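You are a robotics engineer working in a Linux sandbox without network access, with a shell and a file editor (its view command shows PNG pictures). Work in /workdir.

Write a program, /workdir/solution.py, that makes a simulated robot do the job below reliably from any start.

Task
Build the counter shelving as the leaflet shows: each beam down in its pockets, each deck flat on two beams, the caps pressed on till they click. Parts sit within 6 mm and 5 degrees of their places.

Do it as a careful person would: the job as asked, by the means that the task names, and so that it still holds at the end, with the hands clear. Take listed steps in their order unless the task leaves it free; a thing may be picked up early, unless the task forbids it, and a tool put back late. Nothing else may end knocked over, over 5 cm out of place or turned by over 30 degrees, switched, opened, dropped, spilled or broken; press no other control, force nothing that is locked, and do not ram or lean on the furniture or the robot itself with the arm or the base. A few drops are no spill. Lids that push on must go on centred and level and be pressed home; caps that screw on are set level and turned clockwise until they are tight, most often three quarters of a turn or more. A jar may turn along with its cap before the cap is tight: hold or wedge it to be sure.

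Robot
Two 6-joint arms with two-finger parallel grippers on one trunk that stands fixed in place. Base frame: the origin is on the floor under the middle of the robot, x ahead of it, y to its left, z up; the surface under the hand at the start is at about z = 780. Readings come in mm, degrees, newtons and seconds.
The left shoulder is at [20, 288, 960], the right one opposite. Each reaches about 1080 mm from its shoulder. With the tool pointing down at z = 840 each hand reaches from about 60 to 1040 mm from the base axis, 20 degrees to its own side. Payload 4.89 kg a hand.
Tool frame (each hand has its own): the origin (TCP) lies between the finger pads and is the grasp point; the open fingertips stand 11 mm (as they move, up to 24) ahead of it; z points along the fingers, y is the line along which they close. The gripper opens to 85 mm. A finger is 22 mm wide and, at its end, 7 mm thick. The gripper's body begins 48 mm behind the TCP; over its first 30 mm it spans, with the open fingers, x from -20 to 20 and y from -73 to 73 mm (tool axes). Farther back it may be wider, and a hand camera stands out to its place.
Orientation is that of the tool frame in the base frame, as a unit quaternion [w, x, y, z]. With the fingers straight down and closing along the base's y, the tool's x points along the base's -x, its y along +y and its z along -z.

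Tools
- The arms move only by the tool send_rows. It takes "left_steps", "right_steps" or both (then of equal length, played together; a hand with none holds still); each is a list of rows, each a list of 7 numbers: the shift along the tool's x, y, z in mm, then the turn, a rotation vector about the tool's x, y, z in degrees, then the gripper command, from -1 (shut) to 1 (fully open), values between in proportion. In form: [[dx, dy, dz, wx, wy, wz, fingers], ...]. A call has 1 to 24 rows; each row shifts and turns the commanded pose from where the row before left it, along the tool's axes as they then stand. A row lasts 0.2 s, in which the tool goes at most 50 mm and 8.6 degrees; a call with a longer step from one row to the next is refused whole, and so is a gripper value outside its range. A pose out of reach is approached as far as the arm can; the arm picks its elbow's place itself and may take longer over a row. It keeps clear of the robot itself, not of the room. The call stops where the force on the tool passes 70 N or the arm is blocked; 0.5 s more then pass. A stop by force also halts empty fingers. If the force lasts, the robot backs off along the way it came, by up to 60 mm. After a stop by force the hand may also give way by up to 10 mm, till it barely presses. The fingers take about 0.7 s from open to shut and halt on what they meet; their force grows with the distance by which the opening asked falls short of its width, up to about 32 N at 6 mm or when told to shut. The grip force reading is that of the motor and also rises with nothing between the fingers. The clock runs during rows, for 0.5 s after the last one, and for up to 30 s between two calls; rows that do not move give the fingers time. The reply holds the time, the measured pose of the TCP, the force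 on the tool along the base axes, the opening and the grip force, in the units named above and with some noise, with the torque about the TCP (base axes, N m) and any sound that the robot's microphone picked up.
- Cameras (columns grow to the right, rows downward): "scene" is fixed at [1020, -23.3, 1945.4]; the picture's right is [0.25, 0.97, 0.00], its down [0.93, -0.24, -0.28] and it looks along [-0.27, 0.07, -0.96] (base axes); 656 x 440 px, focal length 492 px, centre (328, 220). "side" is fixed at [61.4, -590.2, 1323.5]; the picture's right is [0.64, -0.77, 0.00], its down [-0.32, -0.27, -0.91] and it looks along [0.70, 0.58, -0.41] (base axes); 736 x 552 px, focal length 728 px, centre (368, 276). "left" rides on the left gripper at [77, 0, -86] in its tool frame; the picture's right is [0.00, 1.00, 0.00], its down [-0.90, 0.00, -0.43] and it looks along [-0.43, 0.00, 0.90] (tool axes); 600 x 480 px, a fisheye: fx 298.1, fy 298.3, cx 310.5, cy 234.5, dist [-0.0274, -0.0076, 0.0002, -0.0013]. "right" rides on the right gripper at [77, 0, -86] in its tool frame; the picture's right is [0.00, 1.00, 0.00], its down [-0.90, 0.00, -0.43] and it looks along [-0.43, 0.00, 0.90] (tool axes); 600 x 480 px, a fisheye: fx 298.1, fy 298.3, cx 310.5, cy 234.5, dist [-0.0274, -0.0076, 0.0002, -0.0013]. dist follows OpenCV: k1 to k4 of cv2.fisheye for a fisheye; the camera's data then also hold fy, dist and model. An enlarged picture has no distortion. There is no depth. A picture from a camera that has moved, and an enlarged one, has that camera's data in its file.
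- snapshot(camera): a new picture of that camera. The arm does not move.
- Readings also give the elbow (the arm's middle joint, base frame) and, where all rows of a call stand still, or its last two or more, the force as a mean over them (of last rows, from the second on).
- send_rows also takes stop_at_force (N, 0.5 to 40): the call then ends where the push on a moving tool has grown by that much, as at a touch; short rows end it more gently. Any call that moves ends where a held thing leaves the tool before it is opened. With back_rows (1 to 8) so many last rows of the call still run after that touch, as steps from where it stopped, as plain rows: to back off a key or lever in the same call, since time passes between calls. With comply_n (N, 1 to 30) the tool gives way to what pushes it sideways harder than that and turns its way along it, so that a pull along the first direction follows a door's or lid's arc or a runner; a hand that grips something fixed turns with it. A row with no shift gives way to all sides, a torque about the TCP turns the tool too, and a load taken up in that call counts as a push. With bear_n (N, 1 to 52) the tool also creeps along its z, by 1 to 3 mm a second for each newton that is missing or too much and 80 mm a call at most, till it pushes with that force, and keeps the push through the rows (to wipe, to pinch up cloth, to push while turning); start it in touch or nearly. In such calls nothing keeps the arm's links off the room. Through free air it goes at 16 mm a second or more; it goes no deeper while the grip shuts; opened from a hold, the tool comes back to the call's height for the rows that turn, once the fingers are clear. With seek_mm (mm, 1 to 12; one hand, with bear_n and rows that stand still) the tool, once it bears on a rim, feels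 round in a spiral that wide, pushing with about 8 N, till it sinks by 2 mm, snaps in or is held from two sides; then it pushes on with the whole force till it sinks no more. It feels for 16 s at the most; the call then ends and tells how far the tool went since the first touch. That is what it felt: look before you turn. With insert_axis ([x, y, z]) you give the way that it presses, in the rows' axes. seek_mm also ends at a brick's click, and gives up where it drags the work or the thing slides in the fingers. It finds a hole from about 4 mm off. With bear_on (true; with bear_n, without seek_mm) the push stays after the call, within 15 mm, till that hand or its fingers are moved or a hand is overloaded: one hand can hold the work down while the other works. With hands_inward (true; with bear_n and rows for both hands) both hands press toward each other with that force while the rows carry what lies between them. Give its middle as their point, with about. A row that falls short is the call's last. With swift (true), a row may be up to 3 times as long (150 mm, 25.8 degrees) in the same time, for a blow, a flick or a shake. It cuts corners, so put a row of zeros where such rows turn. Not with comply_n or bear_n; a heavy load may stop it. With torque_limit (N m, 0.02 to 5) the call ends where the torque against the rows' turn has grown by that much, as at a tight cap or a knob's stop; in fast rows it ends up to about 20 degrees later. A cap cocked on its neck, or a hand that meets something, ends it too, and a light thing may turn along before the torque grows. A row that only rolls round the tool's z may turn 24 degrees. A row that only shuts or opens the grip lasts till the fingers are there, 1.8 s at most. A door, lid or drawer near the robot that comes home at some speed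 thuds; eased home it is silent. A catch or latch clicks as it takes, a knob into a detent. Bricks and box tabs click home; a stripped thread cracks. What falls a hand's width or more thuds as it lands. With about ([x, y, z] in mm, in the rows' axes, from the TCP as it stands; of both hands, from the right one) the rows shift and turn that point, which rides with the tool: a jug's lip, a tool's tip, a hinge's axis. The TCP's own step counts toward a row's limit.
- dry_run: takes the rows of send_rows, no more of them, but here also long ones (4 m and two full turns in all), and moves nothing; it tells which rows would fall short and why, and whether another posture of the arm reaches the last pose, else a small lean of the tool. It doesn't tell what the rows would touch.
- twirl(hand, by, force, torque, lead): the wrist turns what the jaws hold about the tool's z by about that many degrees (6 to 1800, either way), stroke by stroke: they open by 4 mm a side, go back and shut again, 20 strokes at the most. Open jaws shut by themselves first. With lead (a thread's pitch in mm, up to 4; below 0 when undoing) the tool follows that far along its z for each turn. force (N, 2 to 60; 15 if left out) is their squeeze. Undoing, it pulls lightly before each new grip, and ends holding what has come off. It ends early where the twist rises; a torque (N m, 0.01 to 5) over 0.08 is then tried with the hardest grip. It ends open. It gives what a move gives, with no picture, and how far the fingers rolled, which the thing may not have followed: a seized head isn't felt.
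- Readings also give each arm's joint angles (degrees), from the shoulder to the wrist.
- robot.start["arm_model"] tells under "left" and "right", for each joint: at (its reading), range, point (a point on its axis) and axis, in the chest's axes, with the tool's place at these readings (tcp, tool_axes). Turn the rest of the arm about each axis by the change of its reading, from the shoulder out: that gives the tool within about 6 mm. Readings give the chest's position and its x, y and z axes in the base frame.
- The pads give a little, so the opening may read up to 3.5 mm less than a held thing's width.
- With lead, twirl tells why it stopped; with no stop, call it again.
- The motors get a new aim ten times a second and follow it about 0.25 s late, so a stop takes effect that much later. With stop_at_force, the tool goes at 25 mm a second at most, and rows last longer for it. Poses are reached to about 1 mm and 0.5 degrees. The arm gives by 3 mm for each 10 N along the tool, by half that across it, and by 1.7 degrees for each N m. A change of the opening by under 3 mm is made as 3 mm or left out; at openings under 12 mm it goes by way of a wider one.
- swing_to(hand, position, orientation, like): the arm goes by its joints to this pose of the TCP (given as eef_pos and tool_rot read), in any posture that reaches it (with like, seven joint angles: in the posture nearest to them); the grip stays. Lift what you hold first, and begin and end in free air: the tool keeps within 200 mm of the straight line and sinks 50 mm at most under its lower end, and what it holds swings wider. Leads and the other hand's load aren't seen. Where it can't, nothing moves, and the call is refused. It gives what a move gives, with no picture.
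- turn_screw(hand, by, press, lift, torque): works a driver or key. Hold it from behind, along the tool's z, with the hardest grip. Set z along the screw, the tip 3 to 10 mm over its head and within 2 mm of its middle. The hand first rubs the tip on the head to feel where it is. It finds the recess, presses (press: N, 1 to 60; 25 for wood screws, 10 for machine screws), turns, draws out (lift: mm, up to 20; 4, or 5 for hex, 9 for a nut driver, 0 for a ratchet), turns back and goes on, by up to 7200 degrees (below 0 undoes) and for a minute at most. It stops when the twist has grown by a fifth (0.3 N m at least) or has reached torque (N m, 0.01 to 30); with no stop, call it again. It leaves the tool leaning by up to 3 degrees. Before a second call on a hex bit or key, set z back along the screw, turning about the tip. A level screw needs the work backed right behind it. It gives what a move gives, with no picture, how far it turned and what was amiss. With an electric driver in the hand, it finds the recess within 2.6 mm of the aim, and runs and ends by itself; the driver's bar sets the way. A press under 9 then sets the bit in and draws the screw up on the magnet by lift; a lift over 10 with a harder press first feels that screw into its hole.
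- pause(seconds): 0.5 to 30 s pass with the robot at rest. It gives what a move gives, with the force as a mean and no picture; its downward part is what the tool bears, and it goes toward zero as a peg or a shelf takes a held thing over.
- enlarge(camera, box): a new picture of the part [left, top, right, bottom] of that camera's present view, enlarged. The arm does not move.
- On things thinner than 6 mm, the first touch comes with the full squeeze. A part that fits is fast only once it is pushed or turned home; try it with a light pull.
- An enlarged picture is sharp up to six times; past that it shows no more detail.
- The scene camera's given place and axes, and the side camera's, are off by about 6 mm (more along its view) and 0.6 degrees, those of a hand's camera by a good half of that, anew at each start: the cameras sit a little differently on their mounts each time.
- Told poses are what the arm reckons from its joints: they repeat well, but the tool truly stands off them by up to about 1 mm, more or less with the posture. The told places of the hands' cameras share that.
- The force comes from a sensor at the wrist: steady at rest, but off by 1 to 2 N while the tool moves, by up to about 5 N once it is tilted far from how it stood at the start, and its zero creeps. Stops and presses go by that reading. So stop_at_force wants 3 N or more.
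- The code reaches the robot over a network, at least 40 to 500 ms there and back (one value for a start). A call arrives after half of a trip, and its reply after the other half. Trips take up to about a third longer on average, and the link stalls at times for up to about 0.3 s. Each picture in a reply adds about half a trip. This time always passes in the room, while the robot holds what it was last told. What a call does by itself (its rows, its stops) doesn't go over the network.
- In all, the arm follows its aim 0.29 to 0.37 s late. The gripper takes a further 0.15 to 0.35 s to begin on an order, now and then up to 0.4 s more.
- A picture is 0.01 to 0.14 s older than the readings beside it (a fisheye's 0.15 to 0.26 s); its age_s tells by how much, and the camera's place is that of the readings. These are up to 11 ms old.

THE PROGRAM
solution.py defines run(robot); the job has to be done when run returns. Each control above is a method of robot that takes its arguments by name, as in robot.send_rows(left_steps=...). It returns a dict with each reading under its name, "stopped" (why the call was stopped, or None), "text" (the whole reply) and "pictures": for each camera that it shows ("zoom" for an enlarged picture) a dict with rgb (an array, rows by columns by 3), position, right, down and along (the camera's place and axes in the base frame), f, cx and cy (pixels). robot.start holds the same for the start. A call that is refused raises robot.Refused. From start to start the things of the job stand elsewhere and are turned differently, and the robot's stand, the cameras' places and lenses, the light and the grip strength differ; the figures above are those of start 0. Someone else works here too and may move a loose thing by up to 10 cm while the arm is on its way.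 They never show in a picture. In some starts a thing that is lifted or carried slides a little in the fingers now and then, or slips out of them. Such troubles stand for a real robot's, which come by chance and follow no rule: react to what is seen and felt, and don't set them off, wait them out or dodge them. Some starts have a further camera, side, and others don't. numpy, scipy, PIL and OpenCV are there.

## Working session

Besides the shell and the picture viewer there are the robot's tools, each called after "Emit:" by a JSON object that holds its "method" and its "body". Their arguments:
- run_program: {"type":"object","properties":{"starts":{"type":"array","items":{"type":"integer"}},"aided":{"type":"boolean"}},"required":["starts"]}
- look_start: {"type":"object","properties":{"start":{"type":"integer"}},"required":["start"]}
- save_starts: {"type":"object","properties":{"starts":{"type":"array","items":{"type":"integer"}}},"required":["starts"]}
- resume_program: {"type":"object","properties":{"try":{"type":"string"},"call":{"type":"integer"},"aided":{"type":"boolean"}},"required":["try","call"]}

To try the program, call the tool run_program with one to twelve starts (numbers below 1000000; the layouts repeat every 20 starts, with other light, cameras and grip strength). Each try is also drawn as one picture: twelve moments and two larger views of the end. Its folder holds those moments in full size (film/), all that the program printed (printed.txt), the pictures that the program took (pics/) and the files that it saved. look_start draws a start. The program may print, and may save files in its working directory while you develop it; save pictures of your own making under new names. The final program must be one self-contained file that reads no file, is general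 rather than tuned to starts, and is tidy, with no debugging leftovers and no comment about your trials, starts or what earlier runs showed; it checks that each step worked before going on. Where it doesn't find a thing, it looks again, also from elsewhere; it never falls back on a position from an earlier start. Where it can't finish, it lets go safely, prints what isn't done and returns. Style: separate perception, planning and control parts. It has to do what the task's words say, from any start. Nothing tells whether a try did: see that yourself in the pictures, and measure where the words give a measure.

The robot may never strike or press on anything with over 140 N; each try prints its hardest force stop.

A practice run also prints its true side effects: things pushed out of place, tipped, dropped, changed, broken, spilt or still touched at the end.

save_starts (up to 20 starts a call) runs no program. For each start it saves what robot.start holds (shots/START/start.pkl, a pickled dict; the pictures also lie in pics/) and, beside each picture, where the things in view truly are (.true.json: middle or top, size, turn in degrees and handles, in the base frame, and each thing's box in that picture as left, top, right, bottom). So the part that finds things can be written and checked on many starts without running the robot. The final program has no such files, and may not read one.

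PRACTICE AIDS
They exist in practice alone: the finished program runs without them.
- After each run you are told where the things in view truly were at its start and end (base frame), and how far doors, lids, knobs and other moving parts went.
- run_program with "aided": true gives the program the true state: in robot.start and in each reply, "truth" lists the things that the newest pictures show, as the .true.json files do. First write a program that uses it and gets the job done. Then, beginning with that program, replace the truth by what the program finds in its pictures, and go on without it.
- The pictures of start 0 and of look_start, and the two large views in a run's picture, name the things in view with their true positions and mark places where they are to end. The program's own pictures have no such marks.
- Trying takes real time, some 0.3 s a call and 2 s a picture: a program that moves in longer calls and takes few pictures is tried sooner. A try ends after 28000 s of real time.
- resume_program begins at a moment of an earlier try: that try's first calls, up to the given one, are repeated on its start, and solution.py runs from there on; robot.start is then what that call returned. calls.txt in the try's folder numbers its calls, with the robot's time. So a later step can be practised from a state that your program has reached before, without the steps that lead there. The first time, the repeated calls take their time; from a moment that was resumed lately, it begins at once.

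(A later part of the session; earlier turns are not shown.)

```bash
cd /workdir; cat src/m_watch.py
```

```text
# ---------------------------------------------------------------- control: keeping the scene up to date

SEAT_SLACK = {POST: np.array([2.0, 2.0, 8.0, 1.0, 1.0, 1.0]), BEAM: np.array([2.0, 2.0, 6.0, 0.3, 4.0, 1.0]),
              DECK: np.array([3.0, 3.0, 5.0, 3.0, 3.0, 2.0]), CAP: np.array([1.0, 1.0, 4.0, 1.0, 1.0, 1.0])}
UNKNOWN_BENCH = Shape("bench", [block((560, 1500), (-1200, 1200), (0, TABLE_Z + 265))])


def box_round(place, reach, height):
    """Two corners of the space over the bench round a place."""
    return np.r_[np.maximum(place - reach, BENCH[0])[:2], TABLE_Z], np.r_[np.minimum(place + reach, BENCH[1])[:2], TABLE_Z + height]


class Lookout:
    """Moves the hands' cameras about and keeps the scene true to what they show."""

    def __init__(self, rig):
        self.rig, self.scene = rig, None
        self.unseen, self.refuted = dict(COUNTS), {shape: [] for shape in COUNTS}

    @property
    def free_arms(self):
        return [arm for arm in self.rig.arms.values() if not arm.load]

    def solids(self):
        return self.scene.solids() if self.scene else Solids([Thing(UNKNOWN_BENCH, np.eye(4)), Thing(TRUNK, np.eye(4))])

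    def missing(self, shape, least_merit=0.0):
        """How many parts of a shape aren't known, or not that well."""
        known = [part for part in self.scene.loose if part.merit >= least_merit] + self.scene.shelving() + self.rig.loads()
        return max(COUNTS[shape] - sum(thing.shape is shape for thing in known), 0)

    def overview(self):
        views = []
        for arm in self.free_arms:
            arm.other.park(self.solids())
            for q in overview_postures(arm.space(self.solids()), arm.side):
                if arm.go(q, self.solids()):
                    views.append(self.rig.picture(arm.side, OVERVIEW_CROP))
        return views

    def survey(self):
        """Calibrates the cameras and finds everything on the bench."""
        for arm in self.rig.arms.values():
            arm.straight(shifted(arm.aim, max(TABLE_Z + 370 - arm.aim[2, 3], 0) * Z), 40.0)
        views = self.overview()
        calibrate(views)
        learn_table_tone(views)
        stand = find_stand(views)
        known = [stand] if stand else []
        tray = find_tray(views, known)
        base = tray and find_base(views, known, Thing(BASE, shifted(tray.T, PLATE_THICKNESS * Z)))
        if not base:
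            raise Trouble("the base plate wasn't found")
        self.scene = Scene(tray, stand, base)
        self.detect(views)
        self.scene.clutter = Clutter(views, self.scene.things(), tray)
        self.peek(views, POST)

    def detect(self, views, low=BENCH[0], high=BENCH[1] + 63 * Z):
        """Adds to the scene the missing parts that the views show between two corners."""
        for shape in (shape for shape in COUNTS if self.missing(shape, SURE_MERIT)):
            found = find_parts(shape, views, self.scene.things(), self.missing(shape, SURE_MERIT), low, high)
            log("found", shape.kind, [(part.at, part.merit) for part in found] if len(found) < 3 else len(found))
            for part in found:
                self.admit(part)
            self.unseen[shape] = min(self.unseen[shape], self.missing(shape, SURE_MERIT))

    def admit(self, part):
        """Takes a newly found part into the scene. One that is seen well takes the place of one that isn't."""
        shape, sure = part.shape, part.merit > SURE_MERIT
        if sure and not self.missing(shape):
            self.scene.loose.remove(min((other for other in self.scene.loose if other.shape is shape), key=lambda other: other.merit))
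        if self.missing(shape) and (sure or all(math.dist(part.at, place) > 120 for place in self.refuted[shape])):
            self.scene.loose.append(part)
            if self.scene.clutter:
                self.scene.clutter.leave_out([part])

    def peek(self, views, shape):
        """Looks into the places that the views leave hidden, while a part of this shape is missing."""
        views, done = list(views), np.zeros((1, 3))
        for _ in range(3):
            spots = hidden_places(self.scene, views)
            spots = spots[spatial.distance.cdist(spots, done).min(1) > 100]
            if len(spots) < 4 or not self.missing(shape, SURE_MERIT):
                return
            close = spatial.distance.cdist(spots, spots) < 130
            spots = spots[close[close.sum(1).argmax()]]
            done = np.vstack([done, spots.mean(0)])
            log("peek", done[-1], len(spots))
            views += self.views(spots, 260.0, 3)
            self.detect(views, *box_round(done[-1], 280, 63))

    def look_over(self, *doubted):
        """Looks over the whole bench again, and gives up the parts of these shapes that were never seen well."""
        views = self.overview()
        if self.rig.shaken or self.scene.possible_stands:
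            self.find_fixtures(views)
        self.scene.loose = [part for part in self.scene.loose if part.shape not in doubted or part.merit > SURE_MERIT]
        self.refresh(views)
        self.detect(views)
        self.detect(views, *box_round(self.scene.base.at, 170, 290))
        return views

    def search(self, shape):
        """Looks everywhere for the parts of a shape."""
        self.peek(self.look_over(shape), shape)
        self.unseen[shape] = self.missing(shape, SURE_MERIT)

    def find_fixtures(self, views):
        """Finds the stand, the tray and the shelving anew."""
        scene, self.rig.shaken = self.scene, False
        scene.stand, scene.possible_stands = find_stand(views) or scene.stand, []
        known = [scene.stand] if scene.stand else []
        tray, shelving = find_tray(views, known), find_base(views, known, joined(scene.shelving()))
        log("fixtures", tray and inv(scene.tray.T) @ tray.T, shelving and inv(scene.base.T) @ shelving.T)
        if tray:
            scene.move_tray(tray.T)
        if shelving:
            scene.move_shelving(shelving.T)

    def follow_stand(self, arm, shift):
        """Finds the stand anew after a hand may have moved it by up to this shift. Till then all such places count as taken."""
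        scene, stand = self.scene, self.scene.stand
        scene.possible_stands = [Thing(STAND, shifted(stand.T, share * shift)) for share in np.linspace(0, 1, 2 + int(np.linalg.norm(shift) / 25))]
        side = math.copysign(1, apply(inv(stand.T), arm.T[:3, 3])[1])
        points = apply(stand.T, sheet((0, 200), (20, STAND_HALF_WIDTH), 90) * (1, side, 1) @ STAND_FOLD.T)
        views = self.views(np.vstack([points, points + shift]), 330.0, 2, stand, arm)
        found = best_fit(scene.possible_stands, views, scene.things(stand), (20, 15, 8, 4, 2))
        log("stand", found.score, found.support, found.T, found.at - scene.stand_place)
        if found.score < 0.45:
            self.rig.shaken = True
            raise Trouble("the stand isn't where it was")
        scene.stand, scene.possible_stands = found, []

    def catch_up(self, shape):
        """Looks again where things may have been moved unseen, and all over if a part of this shape has gone."""
        places = [place[:2] for place in self.rig.stirred]
        for k, place in enumerate(places):
            if all(math.dist(place, other) > 130 for other in places[:k]):
                log("stirred", place)
                self.search_near(np.r_[place, TABLE_Z])
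        if self.missing(shape) > self.unseen[shape]:
            log("one has gone")
            self.search(shape)
        self.rig.stirred.clear()

    def view(self, points, distance, earlier, subject, favourite):
        """A picture of some points from the best new side that an arm can reach, or None."""
        hiders, options = Solids(self.scene.things(subject)), []
        for arm in dict.fromkeys(filter(None, [favourite, *self.free_arms])):
            toll = 0 if favourite in (None, arm) else 45
            if not toll or not options or options[0][0] > toll:
                space = Space(arm.kinematics, self.solids(), arm.parked_other, arm.opening, arm.load)
                found = viewpoints(space, arm.q, points, hiders, distance, new_side([view.eye for view in earlier], subject))
                options += [(cost + toll, arm, q) for cost, q in itertools.islice(found, 3)]
        for _, arm, q in sorted(options, key=lambda option: option[0]):
            arm.other.park(self.solids())
            if arm.go(q, self.solids()):
                return self.rig.picture_of(arm, padded(points, 28))
        return None

    def views(self, points, distance, count, subject=None, favourite=None):
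        views = []
        for _ in range(count):
            views += filter(None, [self.view(points, distance, views, subject, favourite)])
        return views

    def inspect(self, part, arm, *other_poses):
        """Looks closely at a loose part. Tells whether it lies about where it was thought to, or at one of the other poses."""
        shape, poses = part.shape, (part.T, *other_poses)
        points = np.vstack([apply(T, shape.spheres[::1 + len(poses) * len(shape.spheres) // 24, :3]) for T in poses])
        views = self.views(points, VIEW_DISTANCE[shape.kind], 2, part, arm)
        others = self.scene.things(part)
        tries = [fit(part, views, others, (3, 1.5, 1), np.full(6, 2.0)), fit(part, views, others)]
        tries = [way_up(tried, views, others) for tried in tries]
        tries += [fit_part(shape, T, views, others) for T in poses]
        # A post's pockets repeat, so it also fits fairly well when taken to lie a level farther along.
        tries += [fit(Thing(POST, tries[1].T @ pose(shift * Z)), views, others) for shift in both(LEVEL_PITCH) if shape is POST]
        tolls = [0.0, 0.015, *[0.03] * len(poses), 0.12, 0.12]
        merits = [merit(tried, views, others) - 0.1 * self.scene.floats(tried, part) - toll for tried, toll in zip(tries, tolls)]
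        log("inspect", shape.kind, part.at, merits, [gap(t.T, part.T) for t in tries])
        if max(merits) < SURE_MERIT:
            tries += find_parts(shape, views, others, 1, *box_round(points.mean(0), 200, 63))
            merits += [tried.merit - 0.1 for tried in tries[len(merits):]]
            log("  wider", merits[-1], tries[-1].at)
        if max(merits) > 0.42:
            part.T, part.merit = tries[int(np.argmax(merits))].T, max(merits)
            self.refresh(views, part)
            return True
        self.scene.loose.remove(part)
        self.refuted[shape] += [part.at] * (part.merit < SURE_MERIT)
        self.search_near(part.at, views)
        return False

    def refresh(self, views, *without):
        """Fits the loose parts that these views show well, and forgets those that have gone."""
        for part in [part for part in self.scene.loose if not any(part is other for other in without)]:
            others = self.scene.things(part)
            shown = [len(s.edges) for s in sightings_of(part, views, others)]
            if sum(shown) > 0.3 * len(part.shape.edges):
                fitted = fit(part, views, others, slack=np.array([3.0, 3.0, 3.0, 4.0, 4.0, 4.0]))
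                if fitted.score > 0.55 and len(shown) > 1:
                    part.T = fitted.T
                elif fitted.score < 0.35 and colour_share(part, views, others) < 0.4:
                    log("gone", part.shape.kind, part.at, fitted.score)
                    self.scene.loose.remove(part)
                    self.rig.stirred.append(part.at)

    def search_near(self, place, views=()):
        """Looks for missing parts within a good hand's length of a place."""
        points = place * (1, 1, 0) + sheet((-150, 150), (-150, 150), 75) + (TABLE_Z + 30) * Z
        views = [*views, *self.views(points, 330.0, 3)]
        self.refresh(views)
        self.detect(views, *box_round(place, 260, 63))
        if np.linalg.norm((place - self.scene.base.at)[:2]) < 250:
            self.detect(views, *box_round(self.scene.base.at, 170, 290))

    def glance(self, part, arm):
        """A last look at a part from just before the touch, to see that it is still there."""
        views, others = self.pictures_of(arm, padded(part.spheres()[:, :3], 20)), self.scene.things(part)
        if shown_edges(part, views, others) < 25:
            return
        fitted = fit(part, views, others, (4, 2, 1), np.full(6, 1.5))
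        log("glance", fitted.score, fitted.support, fitted.at - part.at, gap(fitted.T, part.T)[1])
        if fitted.score < 0.4:
            raise Trouble(f"a {part.shape.kind} has moved")
        part.T = fitted.T

    def watch(self, arm, tools, points):
        """Sets the other hand's camera beside the way that an arm is about to go. Tells whether it could."""
        helper, solids = arm.other, self.solids()
        postures = filter(lambda q: q is not None, (arm.space(solids).posture(T) for T in tools))
        swept = np.vstack([arm.spheres(q) for q in (arm.q, *postures)]) + (0, 0, 0, 12)
        hiders = Solids([*self.scene.things(), arm.hand(tools[-1])])
        space = Space(helper.kinematics, solids, swept, helper.width)
        found = viewpoints(space, helper.q, points, hiders, 300.0, along_level(unit(tools[-1][:3, 1] * (1, 1, 0) - 0.01 * X)))
        return any(helper.go(q, solids) for _, q in itertools.islice(found, 3))

    def find_load(self, arm, views=None):
        """Fits the part in a hand to pictures. Tells whether they agree with where it is then taken to be."""
        held, others = arm.held(), self.scene.things()
        if views is None:
            views = self.pictures_of(arm, padded(held.spheres()[:, :3], 25))
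        for view in views:
            view.blockers = [blocker for blocker in view.blockers if blocker.shape is not held.shape]
        closing = np.abs(arm.load.T[1, :3]) > 0.7
        loose, tight = np.r_[np.where(closing, 1.5, 8.0), np.where(closing, 10.0, 1.0)], np.r_[[1.0] * 3, np.where(closing, 0.05, 0.5)]
        side_on = shown_edges(held, [view for view in views if view.camera is not self.rig.cameras[arm.side]], others) > 20
        well_seen = side_on or held.shape in (POST, DECK)
        sag = unit(arm.T[:3, 1] * arm.T[2, 1] - Z)
        sunk = [Thing(held.shape, shifted(held.T, depth * sag)) for depth in (0, 5, 10)[:3 if well_seen else 1]]
        best = best_fit(sunk, views, others, (4, 3, 1.5, 1), loose if well_seen else tight)
        if best.score < 0.7:
            slips = [arm.T @ pose((x, 0, z + 12), rot(Y, turn)) @ pose(-12 * Z) @ arm.load.T
                     for turn in both(0, 5, 11, 20, 30) for x, z in ((0, 0), (7, 0), (-7, 0), (0, 7))]
            other = best_fit([Thing(held.shape, T) for T in slips], views, others, (6, 4, 2, 1), loose)
            best = other if other.score > best.score + (0.03 if side_on else 0.25) else best
        log("load", len(views), side_on, best.score, best.support, inv(held.T) @ best.T)
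        if best.score > 0.3:
            arm.load.T = inv(arm.T) @ best.T
        return best.score > 0.3 or shown_edges(held, views, others) < 25

    def find_shelving(self, views, side_views=(), hiders=()):
        """Fits the shelving to a hand's pictures, ties the other hand's to it, and finds the lean of each post."""
        scene = self.scene
        others = [*scene.things(*scene.shelving()), *hiders]
        scores = []
        for group in (group for group in (views, side_views) if shown_edges(joined(scene.shelving()), group, others) >= 35):
            whole = fit(joined(scene.shelving()), group, others, (5, 3, 1.5, 1), np.array([3.0, 3.0, 1.5, 0.2, 0.2, 0.7]))
            log("shelving", whole.score, whole.support, inv(scene.base.T) @ whole.T)
            scores.append(whole.score)
            if whole.score < 0.35:
                continue
            if group is views:
                scene.move_shelving(whole.T)
            for view in group:
                view.registration = scene.base.T @ inv(whole.T) @ view.registration
        if scores and min(scores) < 0.35 and max(scores) < 0.5:
            self.rig.shaken = True
            raise Trouble("the shelving isn't where it was")
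        for slot, post in scene.built.items():
            if slot.shape is POST:
                fitted = fit(post, [*views, *side_views], [*scene.things(post), *hiders], (3, 1.5, 1), np.array([0.7, 0.7, 0.3, 0.3, 0.3, 0.3]))
                if fitted.score > 0.5 and fitted.support > 25:
                    post.T = fitted.T
                log("  post", slot.i, slot.j, fitted.score, fitted.support, apply(inv(scene.base.T) @ post.T, 125 * Z) - apply(slot.local, 125 * Z))

    def seated(self, slot, T, views):
        """Whether a part lies at its seat T, going by these views or, if they leave a doubt, by closer ones."""
        others = self.scene.things(self.scene.built.get(slot))
        for closer in (False, True):
            if closer:
                self.scene.built[slot] = Thing(slot.shape, T)
                views = self.views(apply(T, WATCHED[slot.shape]), 260.0, 3, self.scene.built[slot])
                del self.scene.built[slot]
                self.find_shelving(views, hiders=[Thing(slot.shape, T)])
            part = fit(Thing(slot.shape, T), views, others, (5, 3, 1.5, 1), SEAT_SLACK[slot.shape])
            distance, angle = gap(part.T, T)
            log("SEATED", slot, part.score, part.support, inv(T) @ part.T)
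            if part.score > 0.45 and distance < 3.5 and angle < 3.5:
                return True
        self.detect(views, *box_round(self.scene.base.at, 170, 290))
        for part in self.scene.loose:
            if part.shape is slot.shape and any(np.all(np.less(gap(part.T @ S, T), (4, 5))) for S in part.shape.symmetries):
                self.scene.loose.remove(part)
                return True
        return False

    def pictures_of(self, arm, *groups):
        """A picture from where the hand stands of each group of points that its camera can see."""
        pictures = (self.rig.picture_of(arm, points) for points in groups)
        return [picture for picture in pictures if picture]
```

```bash
cd /workdir; cat src/n_handle.py src/p_job.py
```

```text
# ---------------------------------------------------------------- control: handling parts

ENTRY = {POST: SOCKET_DEPTH, BEAM: POCKET_HEIGHT, DECK: DECK_CLEAT, CAP: CAP_HEIGHT - CAP_ROOF}
DRAG_PRESS, GIVE = 8.0, 0.5


class Handler:
    """Takes parts, draws them nearer, lays them down and builds them in."""

    def __init__(self, rig, lookout):
        self.rig, self.lookout = rig, lookout

    @property
    def scene(self):
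        return self.lookout.scene

    def travel(self, arm, T, opening=None):
        solids = self.scene.solids()
        arm.other.park(solids)
        if opening is not None:
            arm.back_off(solids)
            arm.set_opening(opening)
        q = arm.kinematics.posture(T)
        if q is None or not arm.go(q, solids):
            raise Trouble(f"the {arm.side} arm has no way there")

    @contextlib.contextmanager
    def attempt(self, arm, T):
        """Notes a failure at the tool pose T, and then backs the hand out the way it came."""
        try:
            yield
        except Trouble:
            self.scene.failures.append(T)
            arm.retrace()
            raise

    def take(self, pick):
        arm, part, planned = pick.arm, pick.part, pick.T
        with self.attempt(arm, planned):
            self.travel(arm, shifted(planned, pick.back), pick.opening)
            self.lookout.glance(part, arm)
        T = pick.T
        with self.attempt(arm, T):
            arm.reach(shifted(T, 28 * unit(pick.back)), 14.0)
            stopped = arm.reach(T, 5.0, stop_at_force=6)
            log("approach", stopped, inv(T) @ arm.T, arm.force)
            if stopped and gap(arm.T, T)[0] > 3:
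                raise Trouble(f"the fingers met something on the way to a {part.shape.kind}")
            self.lift(pick, [shifted(P, T[:3, 3] - planned[:3, 3]) for P in pick.lifts])
        if pick.pull is None:
            self.lookout.find_load(arm)
        else:
            self.pull_free(arm, pick.pull)

    def pull_free(self, arm, way):
        """Pulls the held part out of a wedge and lets go. If it sits tight, the other hand holds the tray down."""
        start, helper = arm.T, arm.other
        try:
            if not self.pull(arm, start, way, 12, 20):
                hold = tray_hold(self.scene, helper, start[:3, 3], way)
                if hold is None:
                    raise Trouble("no hand can hold the tray")
                with self.attempt(helper, hold):
                    self.travel(helper, shifted(hold, 25 * Z), 0)
                    self.touch(helper, hold)
                    self.press(helper, 48)
                    self.rig.shaken = True
                    self.pull(arm, start, way, 46, 600)
                helper.straight(shifted(helper.T, 30 * Z), 10.0, 1)
        finally:
            if arm.load:
                self.scene.loose.append(arm.held())
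                self.scene.failures.append(start)
                self.release(arm)

    def pull(self, arm, start, way, most, patience):
        """Pulls steadily with up to so much force, for so many seconds at most. Tells whether the part came free."""
        along, unloaded, until = unit(way), arm.force, self.rig.time + patience
        left, drag = np.linalg.norm(way), 0.0
        while self.rig.time < until and (left > 0 or drag > 8 and left > -30):
            step = np.clip(GIVE * (most - drag), 0, 2.5)
            if arm.straight(shifted(arm.aim, step * along), 2.5, 2 if step > 1.5 else 16):
                break
            left, drag = (way - (arm.T - start)[:3, 3]) @ along, (unloaded - arm.force) @ along
            log("  pull", left, drag, arm.force, arm.other.force, arm.other.T[:3, 3])
        arm.straight(arm.T, 5.0, 2)
        return left <= 0 and drag <= 8

    def lift(self, pick, poses):
        """Shuts the fingers on a part and draws it out; puts it back if it doesn't come."""
        arm, part, grasp, mark = pick.arm, pick.part, pick.grasp, len(pick.arm.trail)
        try:
            arm.set_opening(0)
            log("shut", arm.width, grasp.width, arm.force, arm.reading("gripper_force"))
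            if not -4.0 < arm.width - grasp.width < 5.0:
                raise Trouble(f"the fingers didn't shut on a {part.shape.kind}")
            self.scene.loose.remove(part)
            arm.load, arm.grip = Thing(part.shape, grasp.held), arm.width
            for P in poses:
                arm.creep(P, 12.0)
            log("lifted", arm.width, arm.force)
            if not -4.0 < arm.width - grasp.width < 1.5:
                raise Trouble(f"a {part.shape.kind} lies askew in the fingers")
        except Lost:
            raise
        except Trouble:
            arm.retrace(mark)
            if arm.load:
                self.scene.loose.append(part)
            arm.load = None
            arm.set_opening(pick.opening)
            raise

    def release(self, arm):
        arm.load = None
        arm.set_opening(arm.width + 14)
        arm.straight(arm.aim @ pose(-30 * Z), 5.0, 1, stop_at_force=8)
        arm.trail = []

    def put_down(self, arm, placing):
        above, down = (P @ inv(arm.load.T) for P in placing.poses)
        with self.attempt(arm, down):
            self.travel(arm, above)
            self.lookout.find_load(arm)
            down = placing.poses[-1] @ inv(arm.load.T)
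            arm.creep(shifted(down, 35 * Z))
            arm.reach(shifted(down, -10 * Z), 4.0, stop_at_force=5)
            log("put down", arm.T[2, 3] - down[2, 3])
            if arm.T[2, 3] - down[2, 3] > 15:
                raise Trouble(f"something lies where a {arm.load.shape.kind} was to go")
        self.scene.loose.append(arm.held())
        self.release(arm)

    def drag(self, drag):
        """Moves a part along with the shut fingertips or a held beam. Returns the pose that it should then have."""
        arm, part, planned = drag.arm, drag.part, drag.part.T
        with self.attempt(arm, drag.tools[0]):
            self.travel(arm, shifted(drag.tools[0], 12 * Z), 0)
            self.lookout.glance(part, arm)
        tools = [shifted(T, (part.at - planned[:3, 3]) * (1, 1, 0)) for T in drag.tools]
        with self.attempt(arm, drag.tools[0]):
            arm.creep(shifted(tools[0], 10 * Z))
            done = self.draw(arm, tools) if drag.pressed else self.push(arm, tools)
        arm.straight(shifted(arm.T, 12 * Z - 6 * (not drag.pressed) * unit(tools[-1][:3, 3] - tools[0][:3, 3])), 5.0, 1, stop_at_force=8)
        self.scene.failures.append(drag.tools[0])
        self.scene.drag_goals[part], end = drag.goals, blend(planned, drag.end, done)
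        if not drag.pressed and done < 0.5:
            self.scene.jams.append((end[:3, 3], (tools[-1] - tools[0])[:3, 3]))
        return end

    def draw(self, arm, tools):
        """Presses on a part from above and keeps that press along the tool poses. Returns the share of the way that it held."""
        arm.rest()
        unloaded = arm.force
        stopped = arm.reach(shifted(tools[0], -12 * Z), 2.0, 1, stop_at_force=3)
        log("touch", bool(stopped), arm.T[:3, 3] - tools[0][:3, 3], arm.force - unloaded)
        if not stopped:
            raise Trouble("the fingertips didn't meet the part that they were to draw")
        arm.straight(shifted(arm.aim, -DRAG_PRESS * GIVE * Z), 2.0, 2)
        level = arm.T[2, 3]
        for done, (A, B) in enumerate(zip(tools, tools[1:])):
            push = arm.force - unloaded
            log("  drag", done, arm.T[:3, 3] - tools[0][:3, 3], push)
            rise = np.clip(0.7 * GIVE * (push[2] - DRAG_PRESS), -3, 3)
            if np.linalg.norm(push[:2]) > 12 or arm.T[2, 3] < level - 7 \
                    or arm.straight(shifted(arm.aim, B[:3, 3] - A[:3, 3] + rise * Z), 5.0, 2, stop_at_force=14):
                return max(done - 1, 0) / (len(tools) - 1)
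        return 1.0

    def push(self, arm, tools):
        """Sets the fingertips down beside a part and pushes it along. Returns the share of the way that it went."""
        if arm.reach(tools[0], 2.0, 1, stop_at_force=4):
            if arm.T[2, 3] > tools[0][2, 3] + 3:
                raise Trouble("the fingertips met something beside the part that they were to push")
            arm.straight(shifted(arm.T, 2 * Z), 2.0, 1)
        way = (tools[-1][:3, 3] - tools[0][:3, 3]) * (1, 1, 0)
        arm.straight(shifted(arm.aim, way), 5.0, 2, stop_at_force=8)
        log("push", arm.T[:3, 3] - tools[0][:3, 3], way, arm.force)
        return float(np.clip((arm.T[:3, 3] - tools[0][:3, 3]) @ way / (way @ way), 0, 1))

    def push_stand(self, push):
        arm, (start, end) = push.arm, push.tools
        way = (end - start)[:3, 3]
        with self.attempt(arm, start):
            self.travel(arm, shifted(start, -25 * unit(way)), 0)
            arm.creep(start)
            arm.straight(shifted(arm.aim, way), 5.0, 2, stop_at_force=12)
            log("stand pushed", (arm.T - start)[:3, 3], way, arm.force)
        arm.straight(shifted(arm.T, -25 * unit(way)), 5.0, 1, stop_at_force=8)
        self.lookout.follow_stand(arm, (arm.T - start)[:3, 3] + 25 * unit(way))

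    def look_at_work(self, arm, watched, close):
        """Pictures of the shelving and the held part, by the working hand and by the one that watches."""
        whole, spots = [thing.corners() for thing in self.scene.shelving()], []
        if arm.load:
            held = arm.held()
            whole.append(padded(held.spheres()[::4, :3], 15))
            spots = [padded(spot, 22) for spot in apply(held.T, SIGHTS[held.shape]) if close and arm.sees(spot)]
        return (self.lookout.pictures_of(arm, np.vstack(whole), *spots[:1]),
                self.lookout.pictures_of(arm.other, np.vstack(whole)) if watched else [])

    def locate(self, arm, slot, watched, close):
        """Finds the shelving and the held part anew."""
        views, side_views = self.look_at_work(arm, watched, close)
        self.lookout.find_shelving(views, side_views)
        if not self.lookout.find_load(arm, views + side_views):
            raise Trouble(f"the {slot} isn't where the fingers took it")

    def align(self, arm, slot, offsets, grip, watched, close):
        """Brings the held part to the first of the poses, given from its seat, that were planned for this grip."""
        for _ in range(3):
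            self.locate(arm, slot, watched, close)
            poses = [self.scene.seat(slot) @ offset for offset in offsets]
            slid = np.greater(gap(inv(grip), inv(arm.load.T)), (2.5, 1.5)).any()
            if slid and not Planner(self.scene, arm.held(), [arm]).placing(arm, held_grasp(arm), poses, 0.0, slot, 2.5):
                raise Trouble(f"the {slot} has slid too far in the fingers")
            distance, angle = gap(arm.held().T, poses[0])
            log("align", poses[0][:3, 3] - arm.held().at, angle, slid)
            arm.creep(poses[0] @ inv(arm.load.T), 5.0, 4.0)
            if distance < 2.5 and angle < 1.5:
                return

    def free_posts(self, arm):
        """Eases a beam lengthwise both ways, so that a post which it has caught and pushed along can spring back."""
        middle, along = arm.aim, arm.held().T[:3, 0]
        for shift in (3.5, -3.5, 0.0):
            arm.straight(shifted(middle, shift * along), 3.5, 2, stop_at_force=4)

    def descend(self, arm, slot, offset, watched):
        """Lowers the held part onto its seat, with more force only once it has entered. Tells whether it got there."""
        def height():
            return arm.held().at[2] - (self.scene.seat(slot) @ offset)[2, 3]

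        margin, deepest = {CAP: (4, -4), BEAM: (2.5, -1.8)}.get(slot.shape, (2.5, -2.5))
        for force in (6, 12, 20):
            stopped = arm.reach(shifted(self.scene.seat(slot) @ offset, -7 * Z) @ inv(arm.load.T), 3.0, 1, stop_at_force=force)
            log("descend", force, bool(stopped), arm.held().at - (self.scene.seat(slot) @ offset)[:3, 3], arm.force, arm.reading("wrist_torque"))
            if not deepest < height() < margin and force < 20:
                self.locate(arm, slot, watched, False)
                log("  then", height())
            if not stopped or height() < margin or height() > ENTRY[slot.shape] - 4:
                break
        if not stopped:
            arm.straight(arm.T, 5.0, 1)
        elif slot.shape is BEAM and -5 < height() < deepest:
            # The notches over a beam's tabs let it sink deeper when it is the wrong way up.
            arm.load.T = arm.load.T @ pose(rotation=rot(X, 180))
            raise Trouble(f"the {slot} is upside down")
        return -4 < height() < margin

    def press(self, arm, most):
        """Presses straight down, harder step by step, till a click is heard. Tells whether there was one."""
        start, heard = arm.aim, len(self.rig.sounds)
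        for depth in np.arange(2.5, 40, 2.5):
            stopped = arm.straight(shifted(start, -depth * Z), 2.5, 2)
            log("  press", depth, arm.T[2, 3] - start[2, 3], arm.force, self.rig.sounds[heard:])
            if stopped or self.clicked(heard) or arm.force[2] > most or arm.T[2, 3] < start[2, 3] - 12:
                break
        return self.clicked(heard)

    def clicked(self, since):
        return any("snap" in sound or "click" in sound for sound in self.rig.sounds[since:])

    def insert(self, arm, placing):
        slot, heard, grip = placing.slot, len(self.rig.sounds), arm.load.T
        offsets = [inv(self.scene.seat(slot)) @ P for P in placing.poses]
        tools = [P @ inv(arm.load.T) for P in placing.poses]
        with self.attempt(arm, tools[-1]):
            self.travel(arm, tools[0])
            points = np.vstack([apply(placing.poses[k], WATCHED[slot.shape]) for k in (0, -2, -1)])
            watched = self.lookout.watch(arm, [tools[-1] @ pose(-45 * Z), *tools], points)
            log("watched", watched, (arm.other.T @ CAMERA_MOUNT)[:3, 3] - placing.poses[-1][:3, 3])
            self.align(arm, slot, offsets, grip, watched, False)
            for k in range(1, len(offsets) - 1):
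                arm.creep(self.scene.seat(slot) @ offsets[k] @ inv(arm.load.T), 5.0)
                if slot.shape is BEAM and k == len(offsets) - 2:
                    self.free_posts(arm)
                self.align(arm, slot, offsets[k:], grip, watched, True)
            for retries in (2, 1, 0):
                mark = len(arm.trail)
                if self.descend(arm, slot, offsets[-1], watched):
                    break
                if not retries:
                    raise Trouble(f"the {slot} doesn't go in")
                arm.retrace(mark)
                self.align(arm, slot, offsets[-2:], grip, watched, True)
        if slot.shape is CAP and not self.clicked(heard):
            self.press(arm, 36)
            arm.straight(arm.T, 5.0, 2)
        self.release(arm)
        views, side_views = self.look_at_work(arm, watched, False)
        self.lookout.find_shelving(views, side_views, [Thing(slot.shape, self.scene.seat(slot) @ offsets[-1])])
        seat = self.scene.seat(slot) @ offsets[-1]
        if not self.lookout.seated(slot, seat, views + side_views):
            raise Trouble(f"the {slot} isn't in its place")
        self.scene.built[slot] = Thing(slot.shape, seat)
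        if slot.shape is CAP and not self.clicked(heard):
            self.scene.unclicked.append(slot)

    def press_home(self, slot):
        """Presses a cap that sits on its post with the shut fingertips. Tells whether it clicked."""
        top = apply(self.scene.built[slot].T, CAP_HEIGHT / 2 * Z)
        plan = fingertip_press(self.scene, self.lookout.free_arms, top)
        if not plan:
            raise Trouble(f"no hand can press on the {slot}")
        arm, T = plan
        with self.attempt(arm, T):
            self.travel(arm, shifted(T, 25 * Z), 0)
            self.lookout.find_shelving(self.look_at_work(arm, False, False)[0])
            self.touch(arm, shifted(T, apply(self.scene.built[slot].T, CAP_HEIGHT / 2 * Z) - top))
            clicked = self.press(arm, 56)
        arm.straight(shifted(arm.T, 30 * Z), 10.0, 1)
        return clicked

    def touch(self, arm, T):
        """Lowers the hand till its fingertips meet what should lie under them at this pose."""
        arm.creep(shifted(T, 12 * Z))
        if not arm.reach(shifted(T, -8 * Z), 3.0, 1, stop_at_force=5):
            raise Trouble("the fingertips didn't meet what they were to press")


# ---------------------------------------------------------------- the job

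MOST_MOVES, MOST_SEARCHES, MOST_DRAGS, MOST_HOOKINGS = 40, 3, 7, 4


class Job:
    """Works through the leaflet. Each move is chosen from the scene as it then is, so that a failed one is made good."""

    def __init__(self, rig):
        self.rig, self.arms = rig, list(rig.arms.values())
        self.lookout = Lookout(rig)
        self.handler = Handler(rig, self.lookout)
        self.inspected, self.far_part = [], None
        self.insertions = self.searches = self.drags = 0

    @property
    def scene(self):
        return self.lookout.scene

    def build(self):
        """Makes moves till the shelving is done, or till they no longer lead anywhere."""
        moves, built = 0, 0
        while moves < MOST_MOVES and self.searches <= MOST_SEARCHES and self.undone():
            try:
                self.move()
            except Trouble as trouble:
                log("TROUBLE", trouble)
                self.inspected = []
            moves += 1
            if self.scene and len(self.scene.built) > built:
                built = len(self.scene.built)
                moves = self.searches = self.drags = 0
            checkpoint(self)

    def undone(self):
        slots = [slot for step in leaflet() for slot in step]
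        return [slot for slot in slots if not self.scene or slot not in self.scene.built or slot in self.scene.unclicked]

    def move(self):
        if not self.scene:
            self.searches += 1
            return self.lookout.survey()
        if self.rig.shaken:
            self.searches += 1
            return self.lookout.look_over()
        if not self.scene.open_slots():
            return self.finish_cap(self.scene.unclicked[0])
        arm = next((arm for arm in self.arms if arm.load), None)
        try:
            if not arm:
                return self.fetch(self.scene.open_slots()[0].shape)
            return self.hook(arm) if self.far_part else self.deliver(arm)
        except Lost as lost:
            log("LOST", lost.place)
            self.lookout.search_near(lost.place)
            raise

    def fetch(self, shape):
        """Takes a part of this shape, or does what brings one nearer to being taken."""
        self.far_part = None
        self.lookout.catch_up(shape)
        self.inspected += self.scene.spare_front_beam()
        parts = [part for part in self.scene.loose if part.shape is shape]
        move = next_move(self.scene, self.arms, parts) or next_move(self.scene, self.arms, in_the_way(self.scene, parts))
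        if move and move.part not in self.inspected:
            if not self.lookout.inspect(move.part, move.arm):
                return
            self.inspected.append(move.part)
            again = next_move(self.scene, self.arms, [move.part])
            if type(again) is not type(move) or again.cost > move.cost + 15:
                return
            move = again
        if isinstance(move, Drag) and shape is not POST and self.inspect_one(in_the_way(self.scene, [move.part])):
            return
        if not move:
            self.try_harder(shape, parts)
        elif isinstance(move, Pick) or self.drags < MOST_DRAGS or not self.take_hook(move.part):
            self.carry_out(move)

    def inspect_one(self, parts):
        """Looks closely at one of these parts that hasn't been looked at since the last move. Tells whether there was one."""
        part = next((part for part in parts if part not in self.inspected), None)
        if part:
            self.inspected.append(part)
            self.lookout.inspect(part, min(self.arms, key=lambda arm: np.linalg.norm(arm.shoulder - part.at)))
        return bool(part)

    def try_harder(self, shape, parts):
        """Where no plain move is in sight: looks closely at the known parts, stretches for them, then looks for others."""
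        if self.inspect_one(parts):
            return
        for planner in (DragPlanner(self.scene, part, self.arms) for part in parts):
            plan = self.drags < MOST_DRAGS and (planner.drag(True) or planner.sidestep())
            if plan:
                self.drags += 1
                return self.carry_out(plan[1])
        if not self.put_stand_back() and not any(map(self.take_hook, parts)):
            self.searches += 1
            self.scene.failures.clear()
            self.lookout.search(shape)

    def carry_out(self, move):
        part, before = move.part, move.part.T
        self.inspected, self.insertions = [], 0
        log("MOVE", type(move).__name__, part.shape.kind, before, move.arm.side, move.cost, *([move.grasp.T] if isinstance(move, Pick) else [move.end, move.pressed, move.tools[0][:3, 3]]))
        passed = [Thing(part.shape, blend(before, move.end, t)) for t in np.linspace(0, 1, 8) if isinstance(move, Drag)]
        self.rig.stirred += [other.at for other in in_the_way(self.scene, [part, *passed]) if other.shape is POST]
        try:
            if isinstance(move, Pick):
                return self.handler.take(move)
            self.drags += 1
            part.T = self.handler.drag(move)
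        except Trouble:
            self.rig.stirred.append(before[:3, 3])
            raise
        if self.scene.stand and min(Solids([self.scene.stand]).clearance(thing.spheres()) for thing in passed) < 8:
            self.lookout.follow_stand(move.arm, (part.T - before)[:3, 3] * (1, 1, 0))
        if self.lookout.inspect(part, move.arm, before):
            self.inspected.append(part)
            if math.dist(part.at, before[:3, 3]) < 4:
                self.scene.unmoved.append(part)

    def take_hook(self, part):
        """Sets about taking a beam with which to draw a part nearer. Tells whether there is a way."""
        self.drags, pick = 0, hook_pick(self.scene, self.arms, part)
        log("HOOK PICK", pick and pick.grasp.held)
        if pick and self.lookout.inspect(pick.part, pick.arm):
            planner = Planner(self.scene, pick.part, [pick.arm])
            for again in filter(planner.complete, planner.picks([pick.grasp])):
                self.far_part = part
                self.carry_out(again)
        return bool(pick)

    def hook(self, arm):
        """Draws the far part nearer with the held beam, till it can be lifted or the beam helps no more."""
        planner = DragPlanner(self.scene, self.far_part, self.arms)
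        wanted = self.far_part in self.scene.loose and self.drags < MOST_HOOKINGS and not planner.removal(grasps_of(planner.part.shape))
        if self.drags:
            self.lookout.find_load(arm)
        plan = wanted and planner.drag(True, HookPlanner(self.scene, self.far_part, arm, arm.load.T))
        if plan:
            return self.carry_out(plan[1])
        self.far_part, self.drags = None, 0

    def deliver(self, arm):
        """Builds the held part in if that is due and the grasp allows it, and else lays it down."""
        planner, grasp = Planner(self.scene, arm.held(), self.arms), held_grasp(arm)
        due = self.scene.open_slots()[0].shape is arm.load.shape and self.insertions < 2
        placing = due and planner.insertion(arm, grasp)
        if placing:
            self.insertions += 1
            log("INSERT", placing.slot, placing.cost)
            return self.handler.insert(arm, placing)
        placing = planner.staging(arm, grasp)
        if not placing:
            raise Trouble(f"there is no place to lay a {arm.load.shape.kind} down")
        log("STAGE", placing.poses[-1])
        return self.handler.put_down(arm, placing)

    def put_stand_back(self):
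        """Pushes the stand toward its place if it has been carried off. Tells whether it did."""
        push = self.scene and not self.scene.possible_stands and stand_push(self.scene, self.lookout.free_arms)
        if push:
            self.inspected = []
            self.handler.push_stand(push)
        return bool(push)

    def finish_cap(self, slot):
        self.searches += 1
        if self.handler.press_home(slot):
            self.scene.unclicked.remove(slot)
            self.searches = 0

    def wind_up(self):
        """Lays down what is still held, puts the stand back if it has been carried off, and takes both hands clear."""
        self.insertions = math.inf
        for arm in self.arms:
            with contextlib.suppress(Trouble):
                if arm.load:
                    self.deliver(arm)
        for _ in range(MOST_DRAGS):
            with contextlib.suppress(Trouble):
                self.put_stand_back()
        for arm in self.arms:
            with contextlib.suppress(Trouble):
                arm.park(self.lookout.solids())


def run(robot):
    job = Job(Rig(robot))
    job.build()
    job.wind_up()
    undone = job.undone()
    print("Not done: " + ", ".join(map(str, undone)) if undone else "The shelving is built.")
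```

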